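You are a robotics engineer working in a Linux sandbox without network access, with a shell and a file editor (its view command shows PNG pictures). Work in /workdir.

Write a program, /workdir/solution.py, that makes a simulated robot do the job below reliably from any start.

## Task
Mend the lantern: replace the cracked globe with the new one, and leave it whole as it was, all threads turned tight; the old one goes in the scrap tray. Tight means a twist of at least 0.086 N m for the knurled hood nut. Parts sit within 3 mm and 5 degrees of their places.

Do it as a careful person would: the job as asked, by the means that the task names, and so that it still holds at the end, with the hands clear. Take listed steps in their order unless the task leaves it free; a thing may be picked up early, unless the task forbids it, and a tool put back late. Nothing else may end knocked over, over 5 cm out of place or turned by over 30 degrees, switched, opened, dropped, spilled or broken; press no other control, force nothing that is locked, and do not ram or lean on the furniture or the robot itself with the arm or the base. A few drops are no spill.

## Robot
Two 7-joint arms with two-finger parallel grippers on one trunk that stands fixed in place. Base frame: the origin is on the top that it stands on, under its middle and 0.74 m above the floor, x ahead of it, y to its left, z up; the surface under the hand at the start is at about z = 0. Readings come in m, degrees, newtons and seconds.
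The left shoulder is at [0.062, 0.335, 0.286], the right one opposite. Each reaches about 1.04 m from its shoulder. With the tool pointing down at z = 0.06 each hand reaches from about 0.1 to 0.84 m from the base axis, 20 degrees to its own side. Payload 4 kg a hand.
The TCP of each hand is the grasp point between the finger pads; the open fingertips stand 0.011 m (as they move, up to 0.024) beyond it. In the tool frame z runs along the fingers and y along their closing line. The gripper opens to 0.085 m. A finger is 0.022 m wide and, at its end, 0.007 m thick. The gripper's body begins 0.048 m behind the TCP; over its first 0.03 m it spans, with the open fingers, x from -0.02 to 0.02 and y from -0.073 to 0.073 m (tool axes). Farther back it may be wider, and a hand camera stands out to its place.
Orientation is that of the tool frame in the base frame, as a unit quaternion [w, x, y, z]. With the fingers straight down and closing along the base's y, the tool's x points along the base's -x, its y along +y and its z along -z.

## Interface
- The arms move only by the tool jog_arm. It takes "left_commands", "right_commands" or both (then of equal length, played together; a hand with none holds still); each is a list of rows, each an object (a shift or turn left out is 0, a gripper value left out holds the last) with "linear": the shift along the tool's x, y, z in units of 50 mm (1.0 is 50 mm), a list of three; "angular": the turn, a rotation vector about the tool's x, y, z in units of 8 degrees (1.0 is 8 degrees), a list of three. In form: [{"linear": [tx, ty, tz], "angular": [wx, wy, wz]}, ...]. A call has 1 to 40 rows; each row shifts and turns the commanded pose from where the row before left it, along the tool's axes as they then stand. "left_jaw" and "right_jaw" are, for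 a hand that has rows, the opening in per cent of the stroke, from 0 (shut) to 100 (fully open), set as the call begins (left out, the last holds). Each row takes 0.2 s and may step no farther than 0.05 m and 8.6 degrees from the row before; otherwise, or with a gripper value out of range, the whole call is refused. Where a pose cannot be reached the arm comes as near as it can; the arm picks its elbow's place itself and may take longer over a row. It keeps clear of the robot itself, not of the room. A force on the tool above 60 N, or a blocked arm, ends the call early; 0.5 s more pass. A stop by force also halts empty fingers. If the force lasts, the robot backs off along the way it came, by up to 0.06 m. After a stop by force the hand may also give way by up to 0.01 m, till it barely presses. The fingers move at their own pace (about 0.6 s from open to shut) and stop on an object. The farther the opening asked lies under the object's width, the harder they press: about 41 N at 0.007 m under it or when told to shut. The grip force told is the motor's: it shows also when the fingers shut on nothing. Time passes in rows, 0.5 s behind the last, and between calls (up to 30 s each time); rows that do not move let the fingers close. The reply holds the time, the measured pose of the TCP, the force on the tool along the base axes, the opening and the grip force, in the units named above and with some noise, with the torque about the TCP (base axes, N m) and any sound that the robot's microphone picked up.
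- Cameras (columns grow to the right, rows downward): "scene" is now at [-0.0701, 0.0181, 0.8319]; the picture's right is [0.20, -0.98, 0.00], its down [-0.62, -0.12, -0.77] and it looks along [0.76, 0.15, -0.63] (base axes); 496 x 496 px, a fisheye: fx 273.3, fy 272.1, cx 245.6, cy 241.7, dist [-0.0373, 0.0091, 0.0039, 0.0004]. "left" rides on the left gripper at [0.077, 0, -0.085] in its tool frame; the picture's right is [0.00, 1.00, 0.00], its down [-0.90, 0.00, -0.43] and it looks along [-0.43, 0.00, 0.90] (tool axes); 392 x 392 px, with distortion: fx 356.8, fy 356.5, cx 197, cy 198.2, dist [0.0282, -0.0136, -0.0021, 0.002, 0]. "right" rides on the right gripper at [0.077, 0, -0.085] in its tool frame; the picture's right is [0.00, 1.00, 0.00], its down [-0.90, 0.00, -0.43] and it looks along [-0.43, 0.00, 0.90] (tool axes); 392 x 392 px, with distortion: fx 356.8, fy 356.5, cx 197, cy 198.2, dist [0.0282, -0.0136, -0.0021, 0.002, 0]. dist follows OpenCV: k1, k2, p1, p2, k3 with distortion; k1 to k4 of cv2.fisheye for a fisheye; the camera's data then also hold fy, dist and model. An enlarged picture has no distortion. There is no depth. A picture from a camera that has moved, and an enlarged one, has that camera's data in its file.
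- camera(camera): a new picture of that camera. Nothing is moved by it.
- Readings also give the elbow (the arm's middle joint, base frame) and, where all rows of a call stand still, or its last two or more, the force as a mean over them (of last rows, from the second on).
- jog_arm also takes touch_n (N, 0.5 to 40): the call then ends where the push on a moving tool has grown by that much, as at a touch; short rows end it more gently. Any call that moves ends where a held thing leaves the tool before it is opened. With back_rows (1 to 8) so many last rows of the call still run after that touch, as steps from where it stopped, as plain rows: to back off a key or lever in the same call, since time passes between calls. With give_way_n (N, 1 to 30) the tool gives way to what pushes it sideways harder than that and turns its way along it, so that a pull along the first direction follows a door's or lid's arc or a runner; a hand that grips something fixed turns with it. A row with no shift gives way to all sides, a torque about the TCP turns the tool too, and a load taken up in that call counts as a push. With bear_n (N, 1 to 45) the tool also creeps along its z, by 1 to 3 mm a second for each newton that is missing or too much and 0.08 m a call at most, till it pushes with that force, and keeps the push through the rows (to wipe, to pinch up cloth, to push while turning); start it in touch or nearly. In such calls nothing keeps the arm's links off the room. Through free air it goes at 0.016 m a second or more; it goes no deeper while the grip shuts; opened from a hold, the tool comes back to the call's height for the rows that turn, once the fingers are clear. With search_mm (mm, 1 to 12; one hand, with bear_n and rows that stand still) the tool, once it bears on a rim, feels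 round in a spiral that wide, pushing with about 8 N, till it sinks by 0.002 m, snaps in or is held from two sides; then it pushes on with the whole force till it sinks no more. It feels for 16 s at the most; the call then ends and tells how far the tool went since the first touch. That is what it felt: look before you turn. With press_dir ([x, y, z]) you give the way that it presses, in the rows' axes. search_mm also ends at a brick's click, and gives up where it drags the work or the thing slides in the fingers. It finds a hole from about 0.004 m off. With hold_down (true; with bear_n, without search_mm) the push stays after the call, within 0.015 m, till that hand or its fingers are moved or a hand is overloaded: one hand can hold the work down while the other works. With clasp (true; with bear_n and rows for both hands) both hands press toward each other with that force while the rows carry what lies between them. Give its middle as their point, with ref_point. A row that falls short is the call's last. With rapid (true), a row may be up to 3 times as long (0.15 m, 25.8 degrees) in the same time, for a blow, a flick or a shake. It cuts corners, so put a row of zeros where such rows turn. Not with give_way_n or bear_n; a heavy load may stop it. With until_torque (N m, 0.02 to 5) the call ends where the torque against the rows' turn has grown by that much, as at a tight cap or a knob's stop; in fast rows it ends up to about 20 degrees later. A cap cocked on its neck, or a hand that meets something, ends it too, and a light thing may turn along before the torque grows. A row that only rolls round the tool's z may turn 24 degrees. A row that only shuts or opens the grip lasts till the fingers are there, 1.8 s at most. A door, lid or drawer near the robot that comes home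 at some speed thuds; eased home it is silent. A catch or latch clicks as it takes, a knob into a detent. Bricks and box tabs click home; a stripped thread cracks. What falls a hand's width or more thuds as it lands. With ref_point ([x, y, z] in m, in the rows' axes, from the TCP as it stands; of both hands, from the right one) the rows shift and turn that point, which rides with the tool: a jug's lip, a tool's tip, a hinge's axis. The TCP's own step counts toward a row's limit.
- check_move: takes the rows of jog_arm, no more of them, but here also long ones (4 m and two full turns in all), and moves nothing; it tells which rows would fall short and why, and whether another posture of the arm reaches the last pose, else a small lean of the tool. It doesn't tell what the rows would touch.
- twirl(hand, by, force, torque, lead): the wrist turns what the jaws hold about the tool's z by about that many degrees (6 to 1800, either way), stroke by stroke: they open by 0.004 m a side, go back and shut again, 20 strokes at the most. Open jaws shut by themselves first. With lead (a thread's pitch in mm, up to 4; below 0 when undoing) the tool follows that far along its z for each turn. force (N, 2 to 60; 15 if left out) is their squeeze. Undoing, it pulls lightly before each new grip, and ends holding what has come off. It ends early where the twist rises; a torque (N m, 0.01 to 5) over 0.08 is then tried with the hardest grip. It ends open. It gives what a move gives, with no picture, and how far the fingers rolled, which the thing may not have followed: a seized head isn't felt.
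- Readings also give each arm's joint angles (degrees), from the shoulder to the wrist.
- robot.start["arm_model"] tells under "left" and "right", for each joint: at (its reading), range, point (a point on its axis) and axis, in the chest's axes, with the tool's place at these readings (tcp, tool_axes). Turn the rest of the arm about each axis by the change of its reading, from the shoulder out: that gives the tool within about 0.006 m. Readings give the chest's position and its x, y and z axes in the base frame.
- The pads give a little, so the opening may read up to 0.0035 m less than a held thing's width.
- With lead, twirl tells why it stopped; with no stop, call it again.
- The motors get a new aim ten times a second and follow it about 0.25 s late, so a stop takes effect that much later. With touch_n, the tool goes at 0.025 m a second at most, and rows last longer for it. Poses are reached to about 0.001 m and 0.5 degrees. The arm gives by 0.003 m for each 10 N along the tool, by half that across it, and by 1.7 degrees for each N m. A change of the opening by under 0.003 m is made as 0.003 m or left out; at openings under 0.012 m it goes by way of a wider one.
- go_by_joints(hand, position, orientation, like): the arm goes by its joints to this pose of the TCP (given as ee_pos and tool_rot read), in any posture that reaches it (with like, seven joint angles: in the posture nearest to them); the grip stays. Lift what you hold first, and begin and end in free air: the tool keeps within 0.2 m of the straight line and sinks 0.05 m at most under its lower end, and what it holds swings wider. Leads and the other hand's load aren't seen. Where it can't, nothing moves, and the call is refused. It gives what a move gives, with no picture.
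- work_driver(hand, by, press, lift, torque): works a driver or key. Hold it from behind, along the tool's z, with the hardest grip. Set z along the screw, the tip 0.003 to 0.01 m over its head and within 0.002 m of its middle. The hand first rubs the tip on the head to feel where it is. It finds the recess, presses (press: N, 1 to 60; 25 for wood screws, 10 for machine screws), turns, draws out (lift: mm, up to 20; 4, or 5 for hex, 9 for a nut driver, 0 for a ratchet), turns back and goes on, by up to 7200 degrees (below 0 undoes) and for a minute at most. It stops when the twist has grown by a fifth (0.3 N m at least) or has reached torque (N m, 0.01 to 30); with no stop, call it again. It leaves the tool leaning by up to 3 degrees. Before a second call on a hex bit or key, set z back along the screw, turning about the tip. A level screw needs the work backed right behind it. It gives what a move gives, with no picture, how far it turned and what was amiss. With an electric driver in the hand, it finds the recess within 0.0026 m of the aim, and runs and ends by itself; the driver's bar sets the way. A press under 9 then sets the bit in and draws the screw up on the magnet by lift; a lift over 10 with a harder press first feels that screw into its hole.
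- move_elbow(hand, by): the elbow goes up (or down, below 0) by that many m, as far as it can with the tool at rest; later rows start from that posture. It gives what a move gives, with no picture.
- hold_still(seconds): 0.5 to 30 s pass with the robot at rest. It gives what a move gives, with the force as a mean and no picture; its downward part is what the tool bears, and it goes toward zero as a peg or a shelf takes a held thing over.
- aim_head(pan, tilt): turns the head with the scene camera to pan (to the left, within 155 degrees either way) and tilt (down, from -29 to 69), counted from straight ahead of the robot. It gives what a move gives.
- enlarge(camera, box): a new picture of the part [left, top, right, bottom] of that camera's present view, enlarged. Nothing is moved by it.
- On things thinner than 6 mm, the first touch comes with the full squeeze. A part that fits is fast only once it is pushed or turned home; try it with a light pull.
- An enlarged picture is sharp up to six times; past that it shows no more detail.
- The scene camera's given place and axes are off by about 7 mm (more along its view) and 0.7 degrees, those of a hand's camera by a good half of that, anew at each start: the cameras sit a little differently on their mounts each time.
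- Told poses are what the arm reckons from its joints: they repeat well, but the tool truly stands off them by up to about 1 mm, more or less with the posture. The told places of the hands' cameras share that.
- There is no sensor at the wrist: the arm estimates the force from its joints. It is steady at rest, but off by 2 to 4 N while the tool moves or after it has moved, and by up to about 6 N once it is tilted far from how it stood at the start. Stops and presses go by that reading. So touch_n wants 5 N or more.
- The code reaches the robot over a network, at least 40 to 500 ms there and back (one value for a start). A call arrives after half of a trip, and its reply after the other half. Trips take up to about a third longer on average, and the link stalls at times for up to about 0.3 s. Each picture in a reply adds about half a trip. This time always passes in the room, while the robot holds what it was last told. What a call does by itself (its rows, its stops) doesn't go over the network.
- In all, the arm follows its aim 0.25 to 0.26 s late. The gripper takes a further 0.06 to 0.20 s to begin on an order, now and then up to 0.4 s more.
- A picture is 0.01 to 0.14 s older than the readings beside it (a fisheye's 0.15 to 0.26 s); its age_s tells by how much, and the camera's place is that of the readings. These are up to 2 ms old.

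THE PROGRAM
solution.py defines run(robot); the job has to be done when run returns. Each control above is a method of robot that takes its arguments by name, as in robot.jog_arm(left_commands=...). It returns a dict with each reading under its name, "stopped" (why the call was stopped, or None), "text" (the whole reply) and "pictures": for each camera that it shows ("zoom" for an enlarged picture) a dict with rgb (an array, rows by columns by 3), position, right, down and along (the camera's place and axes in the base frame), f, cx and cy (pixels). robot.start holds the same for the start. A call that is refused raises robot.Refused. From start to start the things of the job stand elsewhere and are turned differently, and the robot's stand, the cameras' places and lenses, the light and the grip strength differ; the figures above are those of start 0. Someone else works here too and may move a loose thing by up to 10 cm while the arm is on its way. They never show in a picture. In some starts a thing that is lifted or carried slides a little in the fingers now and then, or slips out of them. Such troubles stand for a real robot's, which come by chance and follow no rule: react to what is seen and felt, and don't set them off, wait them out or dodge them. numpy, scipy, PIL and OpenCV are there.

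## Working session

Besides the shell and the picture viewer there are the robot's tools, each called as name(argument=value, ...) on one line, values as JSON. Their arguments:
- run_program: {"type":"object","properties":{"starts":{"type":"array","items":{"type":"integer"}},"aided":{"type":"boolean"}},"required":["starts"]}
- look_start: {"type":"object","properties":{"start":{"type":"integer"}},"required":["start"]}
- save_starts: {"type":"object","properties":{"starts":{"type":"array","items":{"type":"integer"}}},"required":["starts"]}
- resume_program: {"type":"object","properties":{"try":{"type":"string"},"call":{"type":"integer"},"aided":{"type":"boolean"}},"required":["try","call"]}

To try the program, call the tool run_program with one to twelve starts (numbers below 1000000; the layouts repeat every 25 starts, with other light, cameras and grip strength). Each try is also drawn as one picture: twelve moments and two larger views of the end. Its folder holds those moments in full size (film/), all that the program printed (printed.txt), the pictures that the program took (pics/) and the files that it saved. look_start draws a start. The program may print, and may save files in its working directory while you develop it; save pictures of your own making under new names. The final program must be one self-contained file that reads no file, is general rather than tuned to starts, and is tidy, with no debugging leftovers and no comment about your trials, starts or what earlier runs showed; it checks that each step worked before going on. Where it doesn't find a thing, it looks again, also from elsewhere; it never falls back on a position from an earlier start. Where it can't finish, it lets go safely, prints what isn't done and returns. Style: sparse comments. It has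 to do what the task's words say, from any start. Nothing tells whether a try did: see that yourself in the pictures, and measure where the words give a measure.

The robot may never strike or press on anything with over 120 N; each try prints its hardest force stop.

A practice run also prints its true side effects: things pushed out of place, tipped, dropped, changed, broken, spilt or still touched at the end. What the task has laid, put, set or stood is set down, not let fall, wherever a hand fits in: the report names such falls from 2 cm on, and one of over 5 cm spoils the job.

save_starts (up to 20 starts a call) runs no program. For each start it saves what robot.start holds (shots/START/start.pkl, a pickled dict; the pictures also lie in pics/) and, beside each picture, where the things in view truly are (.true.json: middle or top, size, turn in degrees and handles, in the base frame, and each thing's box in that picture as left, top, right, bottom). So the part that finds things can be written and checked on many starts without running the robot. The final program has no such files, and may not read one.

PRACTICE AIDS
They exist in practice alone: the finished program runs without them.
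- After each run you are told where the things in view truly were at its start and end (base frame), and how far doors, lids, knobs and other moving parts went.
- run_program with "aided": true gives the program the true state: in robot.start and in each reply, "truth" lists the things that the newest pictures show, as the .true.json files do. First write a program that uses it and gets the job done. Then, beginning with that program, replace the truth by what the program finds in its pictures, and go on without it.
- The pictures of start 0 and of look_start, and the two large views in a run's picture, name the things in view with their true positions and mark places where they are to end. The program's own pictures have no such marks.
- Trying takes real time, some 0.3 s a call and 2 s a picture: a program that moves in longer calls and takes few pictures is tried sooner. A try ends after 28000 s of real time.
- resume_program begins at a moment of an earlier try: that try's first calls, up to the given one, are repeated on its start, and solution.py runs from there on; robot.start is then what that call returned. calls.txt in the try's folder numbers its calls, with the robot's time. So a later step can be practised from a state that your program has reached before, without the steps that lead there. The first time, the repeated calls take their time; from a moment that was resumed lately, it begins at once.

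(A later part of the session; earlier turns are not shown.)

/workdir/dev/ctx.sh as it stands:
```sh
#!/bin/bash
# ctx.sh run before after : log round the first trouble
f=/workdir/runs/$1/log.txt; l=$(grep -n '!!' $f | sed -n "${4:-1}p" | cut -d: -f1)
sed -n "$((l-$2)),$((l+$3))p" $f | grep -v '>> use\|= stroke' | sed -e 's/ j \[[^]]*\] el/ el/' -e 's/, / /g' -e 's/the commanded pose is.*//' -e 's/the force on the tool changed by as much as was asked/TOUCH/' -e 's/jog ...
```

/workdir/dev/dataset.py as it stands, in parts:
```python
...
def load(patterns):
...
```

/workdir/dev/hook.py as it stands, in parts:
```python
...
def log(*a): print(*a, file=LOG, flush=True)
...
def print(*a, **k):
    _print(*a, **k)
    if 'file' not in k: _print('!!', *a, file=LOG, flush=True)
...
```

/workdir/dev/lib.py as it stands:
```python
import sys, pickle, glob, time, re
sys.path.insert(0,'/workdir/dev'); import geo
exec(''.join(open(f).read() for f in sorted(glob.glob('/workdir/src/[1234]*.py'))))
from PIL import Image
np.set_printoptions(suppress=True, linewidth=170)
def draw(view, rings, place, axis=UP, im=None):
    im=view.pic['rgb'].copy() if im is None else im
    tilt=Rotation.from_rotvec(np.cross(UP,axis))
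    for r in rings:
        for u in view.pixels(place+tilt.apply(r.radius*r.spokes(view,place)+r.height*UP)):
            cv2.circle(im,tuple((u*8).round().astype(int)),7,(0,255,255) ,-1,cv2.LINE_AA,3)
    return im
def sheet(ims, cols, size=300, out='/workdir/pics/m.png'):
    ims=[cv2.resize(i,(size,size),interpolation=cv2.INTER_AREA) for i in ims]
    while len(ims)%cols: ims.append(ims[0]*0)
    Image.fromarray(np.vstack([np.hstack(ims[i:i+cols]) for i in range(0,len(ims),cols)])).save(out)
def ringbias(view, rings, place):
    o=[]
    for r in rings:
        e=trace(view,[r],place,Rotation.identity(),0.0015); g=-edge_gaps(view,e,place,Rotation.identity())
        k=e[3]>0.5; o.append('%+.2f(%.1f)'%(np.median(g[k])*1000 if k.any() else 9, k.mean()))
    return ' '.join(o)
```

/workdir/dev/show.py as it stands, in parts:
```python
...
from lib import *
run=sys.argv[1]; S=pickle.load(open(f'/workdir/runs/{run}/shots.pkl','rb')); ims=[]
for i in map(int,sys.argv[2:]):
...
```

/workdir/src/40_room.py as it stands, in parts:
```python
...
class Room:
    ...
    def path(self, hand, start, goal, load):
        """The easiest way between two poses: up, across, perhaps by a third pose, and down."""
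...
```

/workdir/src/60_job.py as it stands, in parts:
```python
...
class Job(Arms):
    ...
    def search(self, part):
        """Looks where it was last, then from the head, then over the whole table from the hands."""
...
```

```bash
cd /workdir && cat > dev/elbows.py <<'E'
import glob,re,sys
import numpy as np
for f in sorted(glob.glob(f'/workdir/runs/{sys.argv[1]}/log.txt')):
    R=[]
    for l in open(f):
        m=re.search(r'^([\d.]+) (jog|twir).* j \[([^]]*)\] el ([\d.]+)',l)
        if m: R.append([float(m.group(1)),float(m.group(4))]+[int(x) for x in m.group(3).split(',')])
    R=np.array(R); i=R[:,1].argmax()
    print(f.split('/')[-2],'el max %.2f at %.0f'%(R[i,1],R[i,0]),R[i,2:].astype(int).tolist(),'| max |j3| %d |j5| %d |j7| %d j4 %d j6 %d..%d'%(abs(R[:,4]).max(),abs(R[:,6]).max(),abs(R[:,8]).max(),R[:,5].max(),R[:,7].min(),R[:,7].max()))
E
python3 dev/elbows.py '02[36]_*'; grep -h "LAID\|lay failed" runs/027_start4{27,44}/log.txt
```

```text
023_start201 el max 0.16 at 590 [48, 47, -48, 96, 40, 56, 60] | max |j3| 65 |j5| 48 |j7| 127 j4 139 j6 16..105
023_start206 el max 0.12 at 74 [41, 44, -45, 74, 31, 74, 93] | max |j3| 46 |j5| 31 |j7| 119 j4 123 j6 24..96
023_start222 el max 0.05 at 56 [27, 55, 28, 42, -23, 87, -115] | max |j3| 28 |j5| 23 |j7| 120 j4 141 j6 -30..96
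023_start302 el max 0.11 at 162 [10, 32, -42, 93, 23, 64, 105] | max |j3| 44 |j5| 24 |j7| 120 j4 140 j6 12..96
023_start303 el max 0.11 at 144 [15, 39, -40, 80, 25, 70, 106] | max |j3| 41 |j5| 26 |j7| 118 j4 140 j6 18..95
023_start304 el max 0.13 at 83 [26, 35, -49, 93, 28, 66, 90] | max |j3| 50 |j5| 40 |j7| 121 j4 134 j6 22..95
023_start309 el max 0.11 at 72 [36, 44, -41, 71, 29, 74, 95] | max |j3| 41 |j5| 29 |j7| 131 j4 133 j6 22..95
023_start310 el max 0.10 at 367 [29, 36, -33, 98, 23, 54, 86] | max |j3| 38 |j5| 31 |j7| 116 j4 124 j6 8..95
023_start313 el max 0.14 at 83 [26, 30, -58, 104, 29, 62, 86] | max |j3| 58 |j5| 41 |j7| 126 j4 141 j6 16..95
023_start314 el max 0.14 at 81 [29, 33, -54, 98, 29, 64, 88] | max |j3| 56 |j5| 30 |j7| 123 j4 141 j6 12..95
023_start316 el max 0.35 at 527 [-54, -45, -55, 130, -36, 81, -55] | max |j3| 144 |j5| 53 |j7| 154 j4 141 j6 24..95
023_start323 el max 0.11 at 102 [35, 45, -40, 69, 28, 75, 107] | max |j3| 42 |j5| 29 |j7| 118 j4 118 j6 30..95
026_start309 el max 0.12 at 328 [56, 42, -39, 95, 32, 54, 66] | max |j3| 43 |j5| 42 |j7| 117 j4 132 j6 20..96
026_start400 el max 0.12 at 504 [4, 36, 44, 102, -30, 54, -43] | max |j3| 45 |j5| 31 |j7| 116 j4 139 j6 10..96
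026_start404 el max 0.20 at 532 [18, 42, -70, 90, 41, 76, 89] | max |j3| 70 |j5| 49 |j7| 120 j4 141 j6 12..96
026_start405 el max 0.05 at 60 [11, 54, -20, 45, 16, 82, 118] | max |j3| 25 |j5| 20 |j7| 120 j4 140 j6 18..96
026_start409 el max 0.12 at 296 [55, 45, -39, 89, 31, 57, 69] | max |j3| 43 |j5| 42 |j7| 117 j4 132 j6 19..95
026_start414 el max 0.14 at 80 [29, 33, -54, 98, 29, 64, 88] | max |j3| 55 |j5| 30 |j7| 123 j4 142 j6 12..96
026_start415 el max 0.05 at 308 [25, 30, -16, 109, 11, 42, -13] | max |j3| 23 |j5| 18 |j7| 127 j4 136 j6 21..95
026_start417 el max 0.14 at 74 [30, 33, -54, 98, 30, 64, 88] | max |j3| 54 |j5| 30 |j7| 123 j4 141 j6 12..95
026_start418 el max 0.11 at 492 [26, 34, -36, 112, 29, 43, -27] | max |j3| 42 |j5| 36 |j7| 127 j4 136 j6 20..95
026_start419 el max 0.12 at 427 [81, 44, 34, 127, 14, -17, -49] | max |j3| 40 |j5| 23 |j7| 119 j4 137 j6 -17..96
026_start420 el max 0.09 at 166 [25, 49, -34, 59, 26, 79, 111] | max |j3| 35 |j5| 26 |j7| 116 j4 138 j6 14..96
026_start424 el max 0.15 at 537 [28, 36, -57, 91, 31, 71, 98] | max |j3| 57 |j5| 32 |j7| 121 j4 141 j6 13..96
## lay failed the cracked globe is not where it was
## LAID guard [0.1802, 0.2362, 0.0] top toward -8.61524642922329
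## LAID new globe [0.2434, -0.0567, 0.0] top toward -38.6342369822231
## LAID cracked globe [0.5652, -0.0052, 0.0] top toward -147.58791932727232
## lay failed the guard is not between the fingers
## LAID new globe [0.4484, 0.2919, 0.0] top toward -20.088431329246877
```

```bash
cd /workdir && f=runs/023_start316/log.txt; awk '{t=$1+0} (t>455 && t<575) || /^>>|^!!/' $f | awk '/^4[5-9][0-9]\./{on=1} /^57[0-9]\./{on=0} on' | grep -v '^  pic\|^   fit\|= stroke\|= see\|TRUE\|= feel\|>> use' | sed -e 's/, / /g' -e 's/the commanded pose is.*//' -e 's/ F \[[^]]*\] Tz [-0-9.]*//' -e 's/jog_a /j/' -e 's/\[0\./[./g' -e 's/ 0\./ ./g' -e 's/ -0\./ -./g' | grep -v ' j1 ' | cut -c1-170; dev/ctx.sh 026_start309 1 1 >/dev/null; grep -n "guard" runs/026_start309/log.txt | cut -c1-150 | head -20; grep -o "G\[[^;]*" runs/026_start309/log.txt | uniq | tail -12
```

```text
467.8 j40 ((touch_n 6)) [.1782 .1663 .1437] [-17.2 .1] g .0603 42.0 j [-76 -5 -120 140 -8 37 -21] el .05 ["stopped in row 40 (left hand): the force on the tool changed by
469.4 j3 ((left_jaw 94.71)) [.1782 .1663 .1437] [-17.1 .1] g .0804 .1 j [-76 -5 -120 140 -8 37 -21] el .05 
471.8 j8  [.1788 .1658 .2577] [-17.1 .1] g .0804 .0 j [-70 16 -133 125 13 66 -52] el .08 
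>> bring (hood lantern)
>> pick (hood left 0)
476.3 j10 ((left_jaw 80.0)) [.244 -.0147 .1096] [-62.5 -.1] g .0684 .0 j [-91 -33 -137 112 -31 47 34] el .13 
480.4 j14 ((touch_n 6)) [.2437 -.0151 .0392] [-62.5 -.2] g .0684 .2 j [-97 -40 -144 116 -40 37 42] el .12 
485.0 j3 ((left_jaw 23.53)) [.244 -.0144 .0398] [-62.5 .1] g .0327 42.8 j [-97 -40 -144 116 -40 36 42] el .12 
487.1 j6  [.2447 -.0146 .11] [-62.5 .1] g .0327 42.9 j [-91 -33 -137 112 -31 47 34] el .12 
>> put (hood lantern [.1787 .167 .142])
490.2 j11  [.1779 .1672 .2285] [-62.4 .1] g .0327 43.3 j [-69 13 -129 129 11 59 -4] el .06 
499.2 j21 ((touch_n 6)) [.1775 .1675 .1811] [-62.5 .2] g .0327 43.0 j [-69 5 -122 136 6 47 6] el .01 ["stopped in row 20 (left hand): the force on the tool changed by as 
501.1 j3 ((left_jaw 62.35)) [.1775 .1675 .1811] [-62.5 .2] g .0537 .1 j [-69 5 -122 136 6 47 6] el .01 
502.7 j4  [.1773 .1672 .2292] [-62.4 .3] g .0537 .0 j [-69 14 -129 130 12 60 -5] el .06 
>> fasten ()
>> bring (nut lantern)
>> pick (nut left 0)
506.8 j11 ((left_jaw 70.59)) [.3353 .1054 .0968] [-62.5 -.1] g .0609 .0 j [-108 -33 -130 120 -37 44 65] el .14 
513.0 j14 ((touch_n 6)) [.3348 .104 .0283] [-62.5 .3] g .0609 .0 j [-116 -41 -140 123 -49 34 75] el .13 
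518.5 j3 ((left_jaw 17.65)) [.334 .1038 .0285] [-62.1 .2] g .0267 43.4 j [-116 -41 -140 123 -50 34 75] el .13 
520.5 j6  [.3344 .1035 .0992] [-62.0 .0] g .0267 42.5 j [-107 -33 -129 119 -37 45 64] el .15 
>> put (nut lantern [.1784 .1665 .168])
526.7 j26  [.1778 .1671 .2197] [69.8 .0] g .0267 42.7 j [-54 -45 -55 130 -36 81 -55] el .35 
531.3 j10 ((touch_n 6)) [.1769 .1668 .2032] [69.6 .0] g .0267 42.8 j [-53 -42 -58 133 -36 76 -57] el .33 ["stopped in row 9 (left hand): the force on the tool changed by 
541.9 twirl 0 ((hand left) (by 240.0) (force 20) (lead 1.0) (torque .06)) [.1775 .1667 .2025] [-170.6 -.1] g .0405 .0 j [23 -6 -27 133 -4 53 122] el .03 ['fingers rolled:
548.9 j31  [.1771 .1668 .2027] [70.0 .1] g .0405 .1 j [-22 -14 -61 133 -15 55 -99] el .11 
561.3 twirl 0 ((hand left) (by 240.0) (force 20) (lead 1.0) (torque .06)) [.1762 .1666 .2019] [-170.7 -.0] g .0408 .1 j [32 -6 -20 134 -3 52 121] el .02 ['fingers rolled:
568.3 j31  [.1762 .1671 .2022] [69.6 -.1] g .0408 .1 j [-4 -10 -49 133 -9 53 -109] el .07 
>> back_off ()
>> check_scrap ()
>> bring (cracked globe tray)
218:>> bring (guard, table)
219:  = route (guard, table) -> (right, 0, table, [0.5651, -0.2775, 0.0])
220:>> pick (guard, right, 0)
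240:>> put (guard, table, [0.5651, -0.2775, 0.0])
392:>> bring (guard, lantern)
393:  = route (guard, lantern) -> (right, 0, lantern, [0.3611, 0.1344, 0.076])
394:>> pick (guard, right, 0)
411:>> put (guard, lantern, [0.3611, 0.1344, 0.076])
433:  = inspect (guard) -> True
G[0.361, 0.134, 0.11] y-108.0 t0
G[0.567, -0.277, 0.104] y111.0 t0
G[0.566, -0.278, 0.034] y111.0 t0
G[0.362, 0.135, 0.221] y131.0 t0
G[0.362, 0.136, 0.11] y131.0 t0
```

```bash
cd /workdir && for r in 420 414; do echo == $r; grep -n "TRUE.*B\[" runs/026_start$r/log.txt | sed -e 's/.*B\[/B[/' -e 's/;.*//' | tr '\n' ' '; echo; done; f=runs/026_start420/log.txt; l=$(grep -n '>> unscrew' $f | head -1 | cut -d: -f1); sed -n "$l,$((l+62))p" $f | grep -v '^  pic\|^   fit\|= stroke\|= see\|= feel' | sed -e 's/, / /g' -e 's/the commanded pose is.*//' -e 's/ j \[[^]]*\] el.....//' -e 's/jog_a /j/' -e 's/\[0\./[./g' -e 's/ 0\./ ./g' -e 's/ -0\./ -./g' -e 's/(hand left) //' | cut -c1-230
```

```text
== 420
B[0.521, -0.057, 0.089] y166.0 t0 B[0.522, -0.057, 0.089] y166.0 t0 B[0.519, -0.057, 0.089] y39.0 t0 B[0.519, -0.056, 0.089] y39.0 t0 
== 414
B[0.243, 0.055, 0.089] y-132.0 t0 B[0.243, 0.054, 0.089] y-130.0 t0 B[0.243, 0.053, 0.089] y-129.0 t0 B[0.234, 0.052, 0.089] y-143.0 t0 B[0.234, 0.051, 0.089] y-143.0 t0 B[0.234, 0.052, 0.089] y-143.0 t0 B[0.234, 0.052, 0.089] y-147.0 t0 
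>> unscrew ()
49.0 j1 ((left_jaw 70.59)) [.5201 -.0568 .2193] [-165.4 .2] F [1.6 -.6 -.9] Tz .14 g .0605 .1 
51.5 j5 ((touch_n 6)) [.5214 -.0575 .1967] [-165.7 .0] F [-0.1 .3 -1.1] Tz .21 g .0605 .1 
52.7 j1  [.5202 -.0569 .1964] [-165.7 .0] F [.6 1.4 -1.0] Tz .11 g .0605 .2 
54.4 j3 ((left_jaw 17.65)) [.5203 -.0572 .1966] [-165.7 .0] F [.3 1.5 -.5] Tz .03 g .0259 39.0 
57.9 j14 ((bear_n 10)) [.5208 -.0574 .1961] [-121.6 -.1] F [-3.1 3.5 11.0] Tz .2 g .0253 37.6 
60.0 j3 ((left_jaw 45.88)) [.5207 -.0574 .196] [-121.6 -.1] F [-0.7 .9 -.8] Tz .22 g .039 .0 
61.9 j6  [.5204 -.0577 .1882] [-165.5 -.1] F [1.4 -.6 -.8] Tz .09 g .039 .0 
62.8 j1  [.5204 -.0573 .1961] [-165.4 -.1] F [2.6 .6 -1.1] Tz -.01 g .039 .1 
   TRUE K[.521 -.057 .175] y-145.0 t0
64.0 j1  [.5205 -.0576 .1966] [-165.3 .3] F [.1 .2 .6] Tz .12 g .039 .0 
  = regrip_nut (-165.5401) -> .001
77.6 twirl 0 ((by -240.0) (force 20) (lead -1.0)) [.5212 -.0566 .1975] [74.2 -.1] F [.8 .8 -2.2] Tz .14 g .0381 .1 ['fingers rolled: -240.0' 'strokes: 2']
84.3 j30  [.521 -.0565 .1973] [-165.5 .1] F [1.0 .9 -1.7] Tz .2 g .0381 .1 
   TRUE K[.521 -.057 .176] y96.0 t0
  = regrip_nut (-165.5401) -> .0014
97.9 twirl 0 ((by -240.0) (force 20) (lead -1.0)) [.5206 -.0576 .1981] [74.7 -.0] F [1.4 -.5 -1.0] Tz .05 g .0403 .1 ['fingers rolled: -240.0' 'strokes: 2']
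104.8 j31  [.5207 -.0573 .1977] [-165.5 .1] F [-0.6 -.5 -1.6] Tz .12 g .0403 .1 
   TRUE K[.521 -.057 .176] y-25.0 t0
  = regrip_nut (-165.5401) -> .0021
118.4 twirl 0 ((by -240.0) (force 20) (lead -1.0)) [.5212 -.0568 .1987] [74.3 -.1] F [.6 .4 -.5] Tz .05 g .0406 .1 ['fingers rolled: -240.0' 'strokes: 2']
125.2 j30  [.5206 -.0565 .1988] [-165.8 .4] F [-0.3 -.4 -1.1] Tz .23 g .0406 .0 
   TRUE K[.521 -.057 .177] y-145.0 t0
  = regrip_nut (-165.5401) -> .0029
138.8 twirl 0 ((by -240.0) (force 20) (lead -1.0)) [.5211 -.0572 .199] [74.5 -.2] F [1.5 .6 -1.0] Tz .06 g .0381 .1 ['fingers rolled: -240.0' 'strokes: 2']
145.7 j31  [.5207 -.0574 .1988] [-165.5 .1] F [.2 1.1 -2.1] Tz .1 g .0381 .1 
   TRUE K[.521 -.057 .178] y96.0 t0
  = regrip_nut (-165.5401) -> .0034
159.6 twirl 0 ((by -240.0) (force 20) (lead -1.0)) [.521 -.0566 .2001] [74.7 -.2] F [1.2 -.9 -.5] Tz -.02 g .0403 .0 ['fingers rolled: -240.0' 'strokes: 2']
166.5 j31  [.5207 -.0566 .1996] [-165.5 .0] F [.5 1.3 -.4] Tz .11 g .0403 .0 
   TRUE K[.521 -.057 .178] y-25.0 t0
167.7 j1  [.5205 -.0573 .2006] [-165.4 -.3] F [.6 .7 -1.6] Tz .21 g .0403 .1 
  = regrip_nut (-165.5401) -> .0044
181.0 twirl 0 ((by -240.0) (force 20) (lead -1.0)) [.5212 -.0569 .2018] [74.6 -.0] F [-0.1 -.7 -1.4] Tz .08 g .0406 .1 ['fingers rolled: -240.0' 'strokes: 2']
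```

```bash
cd /workdir && fmt(){ grep -v '^  pic\|^   fit\|= stroke\|= see\|= feel' | sed -e 's/, / /g' -e 's/the commanded pose is.*//' -e 's/ j \[[^]]*\] el.....//' -e 's/jog_a /j/' -e 's/\[0\./[./g' -e 's/ 0\./ ./g' -e 's/ -0\./ -./g' -e 's/(hand [a-z]*) //' -e 's/ (force 20) (lead [-0-9.]*)//' | cut -c1-200; }; f=runs/026_start420/log.txt; l=$(grep -n '>> unscrew' $f | head -1 | cut -d: -f1); sed -n "$((l+62)),$((l+135))p" $f | fmt; echo == 414;  f=runs/026_start414/log.txt; l=$(grep -n 'B\[0.234, 0.052, 0.089\] y-143' $f | head -1 | cut -d: -f1); sed -n "$((l-62)),$((l))p" $f | fmt
```

```text
181.0 twirl 0 ((by -240.0)) [.5212 -.0569 .2018] [74.6 -.0] F [-0.1 -.7 -1.4] Tz .08 g .0406 .1 ['fingers rolled: -240.0' 'strokes: 2']
186.3 j23  [.5211 -.0569 .2018] [-105.8 -.1] F [1.2 .0 -1.0] Tz .01 g .0406 .1 
   TRUE K[.521 -.057 .179] y-145.0 t0
187.6 j1  [.5211 -.0575 .2014] [-105.2 .1] F [1.4 .9 -1.8] Tz .07 g .0406 .0 
188.5 j1  [.5196 -.0565 .2005] [-105.2 .1] F [.1 1.6 -1.6] Tz .01 g .0406 .1 
189.3 j1  [.5208 -.058 .2003] [-105.7 .1] F [.5 -.7 .4] Tz .12 g .0406 .2 
  = regrip_nut (-105.5401) -> .0048
191.0 j3 ((left_jaw 17.65)) [.5208 -.0579 .2004] [-105.7 .1] F [.4 -.6 .7] Tz .11 g .0269 40.7 
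193.4 j8  [.52 -.0572 .2] [-165.8 .2] F [.0 -1.0 -.5] Tz .19 g .0269 41.0 
206.4 twirl 0 ((by -240.0)) [.5213 -.0562 .2008] [74.5 .0] F [1.3 -.2 -.5] Tz .03 g .0406 .1 ['fingers rolled: -240.0' 'strokes: 2']
211.7 j23  [.5212 -.0558 .2007] [-105.5 .0] F [.1 .2 -.2] Tz .06 g .0406 .0 
   TRUE K[.521 -.057 .18] y36.0 t0
212.9 j1  [.521 -.0585 .2015] [-105.3 .0] F [-0.1 -1.1 -1.6] Tz .11 g .0406 .1 
213.8 j1  [.5214 -.0576 .2017] [-105.8 -.1] F [1.1 .5 -2.5] Tz .01 g .0406 .1 
  = regrip_nut (-105.5401) -> .0053
215.9 j3 ((left_jaw 17.65)) [.521 -.0575 .2017] [-105.8 -.1] F [.8 1.5 -1.8] Tz .03 g .0269 40.6 
218.2 j8  [.521 -.0574 .2015] [-165.6 -.1] F [1.4 -.3 -1.3] Tz .15 g .0269 40.5 
231.2 twirl 0 ((by -240.0)) [.5211 -.0572 .202] [74.6 .0] F [-0.2 .0 -1.4] Tz .16 g .0403 .1 ['fingers rolled: -240.0' 'strokes: 2']
236.5 j23  [.521 -.0568 .2019] [-105.5 -.1] F [-0.8 .2 -1.1] Tz .16 g .0403 .0 
   TRUE K[.521 -.057 .18] y-142.0 t0
237.8 j1  [.5198 -.0577 .2018] [-105.5 .0] F [-0.7 .4 -1.2] Tz .08 g .0403 .1 
  = regrip_nut (-105.5401) -> .0058
239.4 j3 ((left_jaw 17.65)) [.5208 -.0578 .2019] [-105.5 .0] F [-0.3 .5 -1.0] Tz .06 g .0269 40.7 
241.7 j8  [.5203 -.0573 .2017] [-165.4 .3] F [.5 .4 -1.2] Tz .09 g .0269 40.8 
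254.7 twirl 0 ((by -240.0)) [.5211 -.0565 .2022] [74.7 -.1] F [.5 .4 -1.3] Tz .14 g .0403 .2 ['fingers rolled: -240.0' 'strokes: 2']
260.3 j23  [.5212 -.0567 .2023] [-105.6 .1] F [1.0 .1 -.6] Tz .01 g .0403 .1 
   TRUE K[.521 -.057 .181] y38.0 t0
  = regrip_nut (-105.5401) -> .0063
262.3 j3 ((left_jaw 17.65)) [.521 -.0568 .2027] [-105.5 .1] F [.0 .0 -.5] Tz .0 g .0269 41.1 
264.6 j8  [.5213 -.057 .2025] [-165.8 .3] F [1.9 -1.9 -1.4] Tz .17 g .0269 40.4 
278.2 twirl 0 ((by -240.0)) [.5206 -.0575 .203] [74.2 -.3] F [.3 .5 -1.0] Tz .21 g .0403 .0 ['fingers rolled: -240.0' 'strokes: 2']
283.5 j23  [.5209 -.057 .203] [-105.5 .4] F [.8 .5 -2.5] Tz .15 g .0403 .0 
   TRUE G[.522 -.057 .11] y166.0 t0; H[.522 -.057 .155] y166.0 t0; K[.521 -.057 .181] y-140.0 t0
  = regrip_nut (-105.5401) -> .0066
285.5 j3 ((left_jaw 17.65)) [.5206 -.0572 .2034] [-105.3 .4] F [.7 .5 -1.9] Tz .11 g .0262 40.4 
287.7 j8  [.5204 -.0572 .2032] [-165.7 .1] F [.2 3.0 -.4] Tz .12 g .0262 40.7 
301.2 twirl 0 ((by -240.0)) [.5211 -.0568 .2033] [74.5 -.5] F [1.4 -.5 -.2] Tz .1 g .04 .0 ['fingers rolled: -240.0' 'strokes: 2']
306.5 j23  [.5209 -.0568 .2036] [-105.5 .5] F [.2 -.3 -.5] Tz .08 g .04 .1 
   TRUE B[.522 -.057 .089] y166.0 t0; K[.522 -.057 .181] y43.0 t0; O[.522 -.057 .109] y166.0 t0
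307.7 j1  [.521 -.0577 .2024] [-105.3 .1] F [.7 .1 .0] Tz .11 g .04 .0 
  = regrip_nut (-105.5401) -> .0068
309.4 j3 ((left_jaw 17.65)) [.5211 -.0577 .2027] [-105.3 .1] F [.8 .1 .7] Tz .1 g .0262 40.9 
311.8 j8  [.5206 -.0574 .2027] [-165.9 .1] F [-2.6 .5 -.5] Tz .12 g .0253 36.7 
325.3 twirl 0 ((by -240.0)) [.5217 -.0562 .203] [74.0 -.1] F [.4 .2 -1.2] Tz .17 g .0381 .1 ['fingers rolled: -240.0' 'strokes: 2']
330.6 j23  [.5217 -.0562 .203] [-105.5 -.0] F [.7 1.1 -.1] Tz .18 g .0381 .0 
   TRUE K[.522 -.057 .181] y-130.0 t0
331.8 j1  [.5216 -.0573 .2019] [-105.4 .0] F [-0.3 -.2 -1.7] Tz .28 g .0381 .0 
  = regrip_nut (-105.5401) -> .0064
333.5 j3 ((left_jaw 17.65)) [.5217 -.0575 .2022] [-105.4 .2] F [-0.5 -.5 -1.8] Tz .23 g .0253 37.1 
335.8 j8  [.5211 -.0573 .2021] [-165.6 .2] F [.2 1.9 -1.3] Tz .18 g .0253 36.7 
356.9 twirl 0 ((by -240.0)) [.5186 -.0558 .2026] [72.9 -.1] F [-0.8 1.4 -1.9] Tz .12 g .0381 .1 ['fingers rolled: -240.0' 'strokes: 3']
362.1 j23  [.5182 -.0559 .2028] [-105.7 .2] F [-0.3 .7 -1.9] Tz .24 g .0381 .0 
== 414
522.0 j23  [.245 .0549 .228] [41.4 .0] F [-1.0 .7 .1] Tz -.07 g .0325 39.4 
   TRUE H[.245 .055 .202] y-128.0 t1
   TRUE H[.244 .055 .202] y-128.0 t1
523.5 j1  [.243 .0526 .2211] [41.4 -.3] F [-1.0 -.8 1.1] Tz -.01 g .0325 39.0 
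524.4 j1  [.2446 .0543 .2218] [41.4 .0] F [-1.0 -1.6 -.1] Tz -.02 g .0325 39.4 
525.3 j1  [.2436 .0533 .2214] [41.4 .0] F [-1.1 -.9 -1.2] Tz -.02 g .0325 39.9 
527.6 j20 ((touch_n 6)) [.2435 .0537 .2035] [41.5 .4] F [-0.3 .3 -.3] Tz .0 g .0325 40.4 ["stopped in row 8 (right hand): the force on the tool changed by as much as was asked; the commanded pose now 
528.5 j1  [.2436 .0534 .2068] [41.5 .4] F [-0.8 -.6 -2.5] Tz -.13 g .0325 39.5 
532.2 j16 ((touch_n 6)) [.2435 .0533 .1809] [41.5 .1] F [-0.4 -2.3 .6] Tz .11 g .0325 39.8 ["stopped in row 15 (right hand): the force on the tool changed by as much as was asked; the commanded pose n
533.9 j3 ((right_jaw 62.35)) [.2434 .0534 .1809] [41.5 .1] F [-0.1 -1.8 .1] Tz .12 g .0532 .1 
535.4 j4  [.2436 .0536 .2289] [41.3 .1] F [1.4 -.1 -2.4] Tz -.08 g .0532 .2 
   TRUE H[.243 .054 .155] y-126.0 t0
  = inspect (hood) -> True
>> fasten ()
>> bring (nut lantern)
  = route (nut lantern) -> (right 0 lantern [.2444 .0536 .168])
>> pick (nut right 0)
>> use (right)
539.0 j11 ((right_jaw 70.59)) [.2422 -.1151 .0982] [30.7 -.3] F [.3 .8 -.5] Tz .05 g .0604 .0 
543.1 j15 ((touch_n 6)) [.2429 -.1143 .0277] [30.9 -.3] F [-0.4 -1.4 -.4] Tz .15 g .0604 .0 
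544.3 j1  [.2426 -.114 .0279] [30.9 .2] F [-0.8 -.4 -.1] Tz .05 g .0604 .1 
545.2 j1  [.2423 -.1151 .0279] [30.9 .2] F [-0.8 -1.0 .0] Tz .04 g .0604 .0 
546.9 j3 ((right_jaw 17.65)) [.2423 -.115 .0279] [30.9 .2] F [-0.6 -.9 .0] Tz .07 g .0264 39.8 
548.8 j6  [.242 -.1156 .0988] [30.7 -.0] F [.1 -.2 -2.2] Tz -.11 g .0264 39.5 
>> put (nut lantern [.2444 .0536 .168])
554.9 j26  [.2447 .0551 .2195] [-170.4 .0] F [-0.6 -.6 -.8] Tz -.03 g .0264 40.4 
   TRUE K[.244 .055 .199] y41.0 t0
556.5 j1  [.245 .0534 .2099] [-170.5 .1] F [-0.4 -.9 .5] Tz .21 g .0264 39.8 
557.3 j1  [.2445 .0543 .211] [-170.5 -.0] F [.2 -.8 -1.1] Tz .11 g .0264 40.3 
558.2 j1  [.2431 .0541 .2097] [-170.0 .1] F [-0.1 -.9 -1.4] Tz .08 g .0264 39.9 
560.2 j9 ((touch_n 6)) [.2455 .0547 .2024] [-170.6 -.1] F [2.0 1.1 -1.9] Tz .01 g .0252 36.2 ["stopped in row 6 (right hand): the force on the tool changed by as much as was asked; the commanded pose 
570.6 twirl 0 ((by 240.0) (torque .06)) [.2345 .0538 .2027] [-50.6 .0] F [.2 .2 -1.4] Tz .01 g .0381 .0 ['fingers rolled: 240.0' 'strokes: 2']
577.5 j31  [.2348 .0542 .2032] [-170.0 -.1] F [-0.3 -.5 -.8] Tz -.09 g .0381 .0 
   TRUE B[.234 .052 .089] y-143.0 t0; N[.234 .052 .109] y69.0 t0; G[.235 .051 .11] y-140.0 t0; H[.235 .052 .155] y-138.0 t0; K[.234 .052 .18] y153.0 t0
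```

```bash
cd /workdir && cat dev/t_unscrew.py; python3 dev/t_unscrew.py '02[367]_*' | cut -c1-220; cat dev/x_jam1.py
```

```text
import re,sys,glob
for f in sorted(sum((glob.glob(f'/workdir/runs/{p}/log.txt') for p in sys.argv[1:]),[])):
    B=K=None; rel=None; tot=0; out=[]; on=False; t0=0
    for l in open(f):
        if l.startswith('>> unscrew'): on=True
        if on and l.startswith('>> put'): break
        if 'TRUE' in l:
            m=re.search(r'B\[[^]]*\] y([-0-9.]+)',l); B=float(m[1]) if m else B
            m=re.search(r'K\[[^,]*, [^,]*, ([0-9.]+)\] y([-0-9.]+)',l); K=float(m[2]) if m else K; z=m[1] if m else None
            if B is not None and K is not None:
                r=K-B
                if rel is not None and on:
                    d=(r-rel+40)%360-40; tot+=d
                    if m: out.append(f'{tot:.0f}')
                rel=r
        m=re.match(r'([0-9.]+) (\w+)',l)
        if m:
            if on and m[2]=='twirl':
                g=re.search(r' g ([0-9.]+) ([0-9.]+)',l); out.append('[%s %s %.0fs%s]'%(re.search(r"rolled: ([-0-9.]+)",l)[1],re.search(r"strokes: (\d+)",l)[1],float(m[1])-t0,' HOLD' if float(g[2])>5 else ''))
            t0=float(m[1])
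        if len(out)>34: break
    print(f.split('/')[-2],out[:2],'...',' '.join(out[14:]))
023_start201 ['43', '[-240.0 2 13s]'] ... 1603 [-240.0 2 13s] 1784 [-240.0 2 13s] 1964 [-240.0 2 13s] 2144 [-240.0 2 11s HOLD]
023_start206 ['37', '[-240.0 2 13s]'] ... 1717 [-240.0 2 13s] 1897 [-240.0 2 13s] 2077 [-240.0 2 13s] 2258 [-240.0 2 11s HOLD]
023_start222 ['30', '[-240.0 2 14s]'] ... 1712 [-240.0 2 14s] 1951 [-240.0 2 13s] 2130 [-240.0 2 11s HOLD]
023_start302 ['39', '[-240.0 2 13s]'] ... 1662 [-240.0 2 13s] 1843 [-240.0 2 12s] 2024 [-240.0 2 11s HOLD]
023_start303 ['41', '[-240.0 2 13s]'] ... 1662 [-240.0 2 13s] 1842 [-240.0 2 13s] 2023 [-240.0 2 10s HOLD]
023_start304 ['44', '[-240.0 2 13s]'] ... 1658 [-240.0 2 13s] 1837 [-240.0 2 13s] 2015 [-240.0 2 11s HOLD]
023_start309 ['63', '[-240.0 2 13s]'] ... 1607 [-240.0 2 13s] 1788 [-240.0 2 13s] 1969 [-240.0 2 13s] 2149 [-240.0 2 14s] 2329 [-240.0 2 11s HOLD]
023_start310 ['43', '[-240.0 2 13s]'] ... 1720 [-240.0 2 13s] 1899 [-240.0 2 13s] 2078 [-240.0 2 14s] 2254 [-240.0 2 11s HOLD]
023_start313 ['37', '[-240.0 2 13s]'] ... 1657 [-240.0 2 13s] 1838 [-240.0 2 13s] 2019 [-240.0 2 11s HOLD]
023_start314 ['49', '[-240.0 2 13s]'] ... 1605 [-240.0 2 13s] 1776 [-240.0 2 13s] 1956 [-240.0 2 13s] 2136 [-240.0 2 14s] 2316 [-240.0 2 11s HOLD]
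023_start316 ['30', '[-240.0 2 14s]'] ... 1711 [-240.0 2 13s] 1891 [-240.0 2 13s] 2070 [-240.0 2 11s HOLD]
023_start323 ['53', '[-240.0 2 13s]'] ... 1597 [-240.0 2 13s] 1777 [-240.0 2 13s] 1957 [-240.0 2 13s] 2137 [-240.0 2 11s HOLD]
026_start309 ['43', '[-240.0 2 13s]'] ... 1608 [-240.0 2 13s] 1788 [-240.0 2 14s] 1968 [-240.0 2 13s] 2148 [-240.0 2 11s HOLD]
026_start400 ['37', '[-240.0 2 13s]'] ... 1718 [-240.0 2 13s] 1898 [-240.0 2 13s] 2078 [-240.0 2 11s HOLD]
026_start404 ['55', '[-240.0 2 13s]'] ... 1675 [-240.0 2 13s] 1857 [-240.0 2 13s] 2038 [-240.0 2 12s HOLD]
026_start405 ['41', '[-240.0 2 14s]'] ... 1660 [-240.0 2 13s] 1841 [-240.0 2 13s] 2021 [-240.0 2 11s HOLD]
026_start409 ['43', '[-240.0 2 13s]'] ... 1666 [-240.0 2 13s] 1845 [-240.0 2 13s] 2024 [-240.0 2 11s HOLD]
026_start414 ['48', '[-240.0 2 13s]'] ... 1592 [-240.0 2 13s] 1771 [-240.0 2 13s] 1951 [-240.0 2 13s] 2131 [-240.0 2 11s HOLD]
026_start415 ['43', '[-240.0 2 14s]'] ... 1722 [-240.0 2 13s] 1903 [-240.0 2 13s] 2082 [-240.0 2 11s HOLD]
026_start417 ['38', '[-240.0 2 13s]'] ... 1658 [-240.0 2 13s] 1839 [-240.0 2 12s] 2020 [-240.0 2 11s HOLD]
026_start418 ['33', '[-240.0 2 13s]'] ... 1713 [-240.0 2 13s] 1893 [-240.0 2 13s] 2072 [-240.0 2 12s HOLD]
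026_start419 ['64', '[-240.0 2 13s]'] ... 1685 [-240.0 2 13s] 1866 [-240.0 2 13s] 2047 [-240.0 2 14s] 2231 [-240.0 2 11s HOLD]
026_start420 ['49', '[-240.0 2 14s]'] ... 1670 [-240.0 2 13s] 1852 [-240.0 2 13s] 2032 [-240.0 2 14s] 2214 [-240.0 2 14s] 2397 [-240.0 2 14s] 2584 [-240.0 3 21s] 2890 [-240.0 2 11s HOLD]
026_start424 ['44', '[-240.0 2 13s]'] ... 1726 [-240.0 2 13s] 1906 [-240.0 2 13s] 2086 [-240.0 2 11s HOLD]
027_start425 ['37', '[-240.0 2 14s]'] ... 1718 [-240.0 2 13s] 1898 [-240.0 2 13s] 2078 [-240.0 2 11s HOLD]
027_start427 ['40', '[-240.0 2 13s]'] ... 1660 [-240.0 2 13s] 1841 [-240.0 2 13s] 2021 [-240.0 2 14s] 2202 [-240.0 2 11s HOLD]
027_start444 ['63', '[-240.0 2 13s]'] ... 1684 [-240.0 2 13s] 1865 [-240.0 2 13s] 2045 [-240.0 2 11s HOLD]
027_start446 ['46', '[-240.0 2 14s]'] ... 1667 [-240.0 2 13s] 1847 [-240.0 2 13s] 2028 [-240.0 2 11s HOLD]
def EXPERIMENT(j,nut,low,high,peek,twirl,back):
    if twirl(-60): return
    back()
    j.grip(nut.shut); peek('gripped')
    for _ in range(2):
        j.wrench(-4,8); peek('wrenched')
    j.grip(0.04); peek('open'); back()
    if twirl(-60): return
    back(low+100)
    j.grip(nut.shut); j.wrench(4,15); peek('forward'); j.grip(0.04); back()
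    if twirl(-200): return
```

```bash
cd /workdir && python3 - <<'E'
import sys; sys.path.insert(0,'dev')
from lib import *
ims=[]
for run in ('027_start427','027_start444','027_start446','027_start425'):
    S=pickle.load(open(f'runs/{run}/shots.pkl','rb'))
    c=[(i,s) for i,s in enumerate(S) if 'laid' in s]
    print(run,[(i,s.get('aim','')[:3],s['cam'][0]) for i,s in c])
    for i,s in c:
        if run[-3:]=='427' or run[-3:]=='444' and (i<c[0][0]+10 or s['cam']=='scene'):
            im=s['pic']['rgb'].copy(); cv2.putText(im,f'{run[-3:]}:{i}',(5,25),0,0.8,(255,255,0),2); ims.append(im)
sheet(ims[:30],6,290)
E
```

```text
027_start427 []
027_start444 [(48, '', 'l'), (49, 'cra', 'l'), (50, '', 'l'), (51, 'cra', 'l'), (52, '', 'l'), (53, 'cra', 'l'), (54, '', 'l'), (55, 'cra', 'l'), (56, '', 'l'), (57, 'cra', 'l'), (58, '', 'l'), (59, 'new', 'l'), (60, '', 'l'), (61, 'new', 'l'), (62, '', 'l'), (63, 'new', 'l'), (64, '', 'l'), (65, 'new', 'l'), (66, '', 'l'), (67, 'new', 'l'), (69, '', 's'), (70, '', 's'), (71, '', 's'), (72, '', 's')]
027_start446 [(47, '', 'l'), (48, 'cra', 'l'), (49, '', 'l'), (50, 'cra', 'l'), (51, '', 'l'), (52, 'cra', 'l'), (53, '', 'l'), (54, 'cra', 'l'), (55, '', 'l'), (56, 'cra', 'l')]
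027_start425 [(46, '', 'l'), (47, 'cra', 'l'), (48, '', 'l'), (49, 'cra', 'l'), (50, '', 'l'), (51, 'cra', 'l'), (52, '', 'l'), (53, 'cra', 'l'), (54, '', 'l'), (55, 'cra', 'l')]
```

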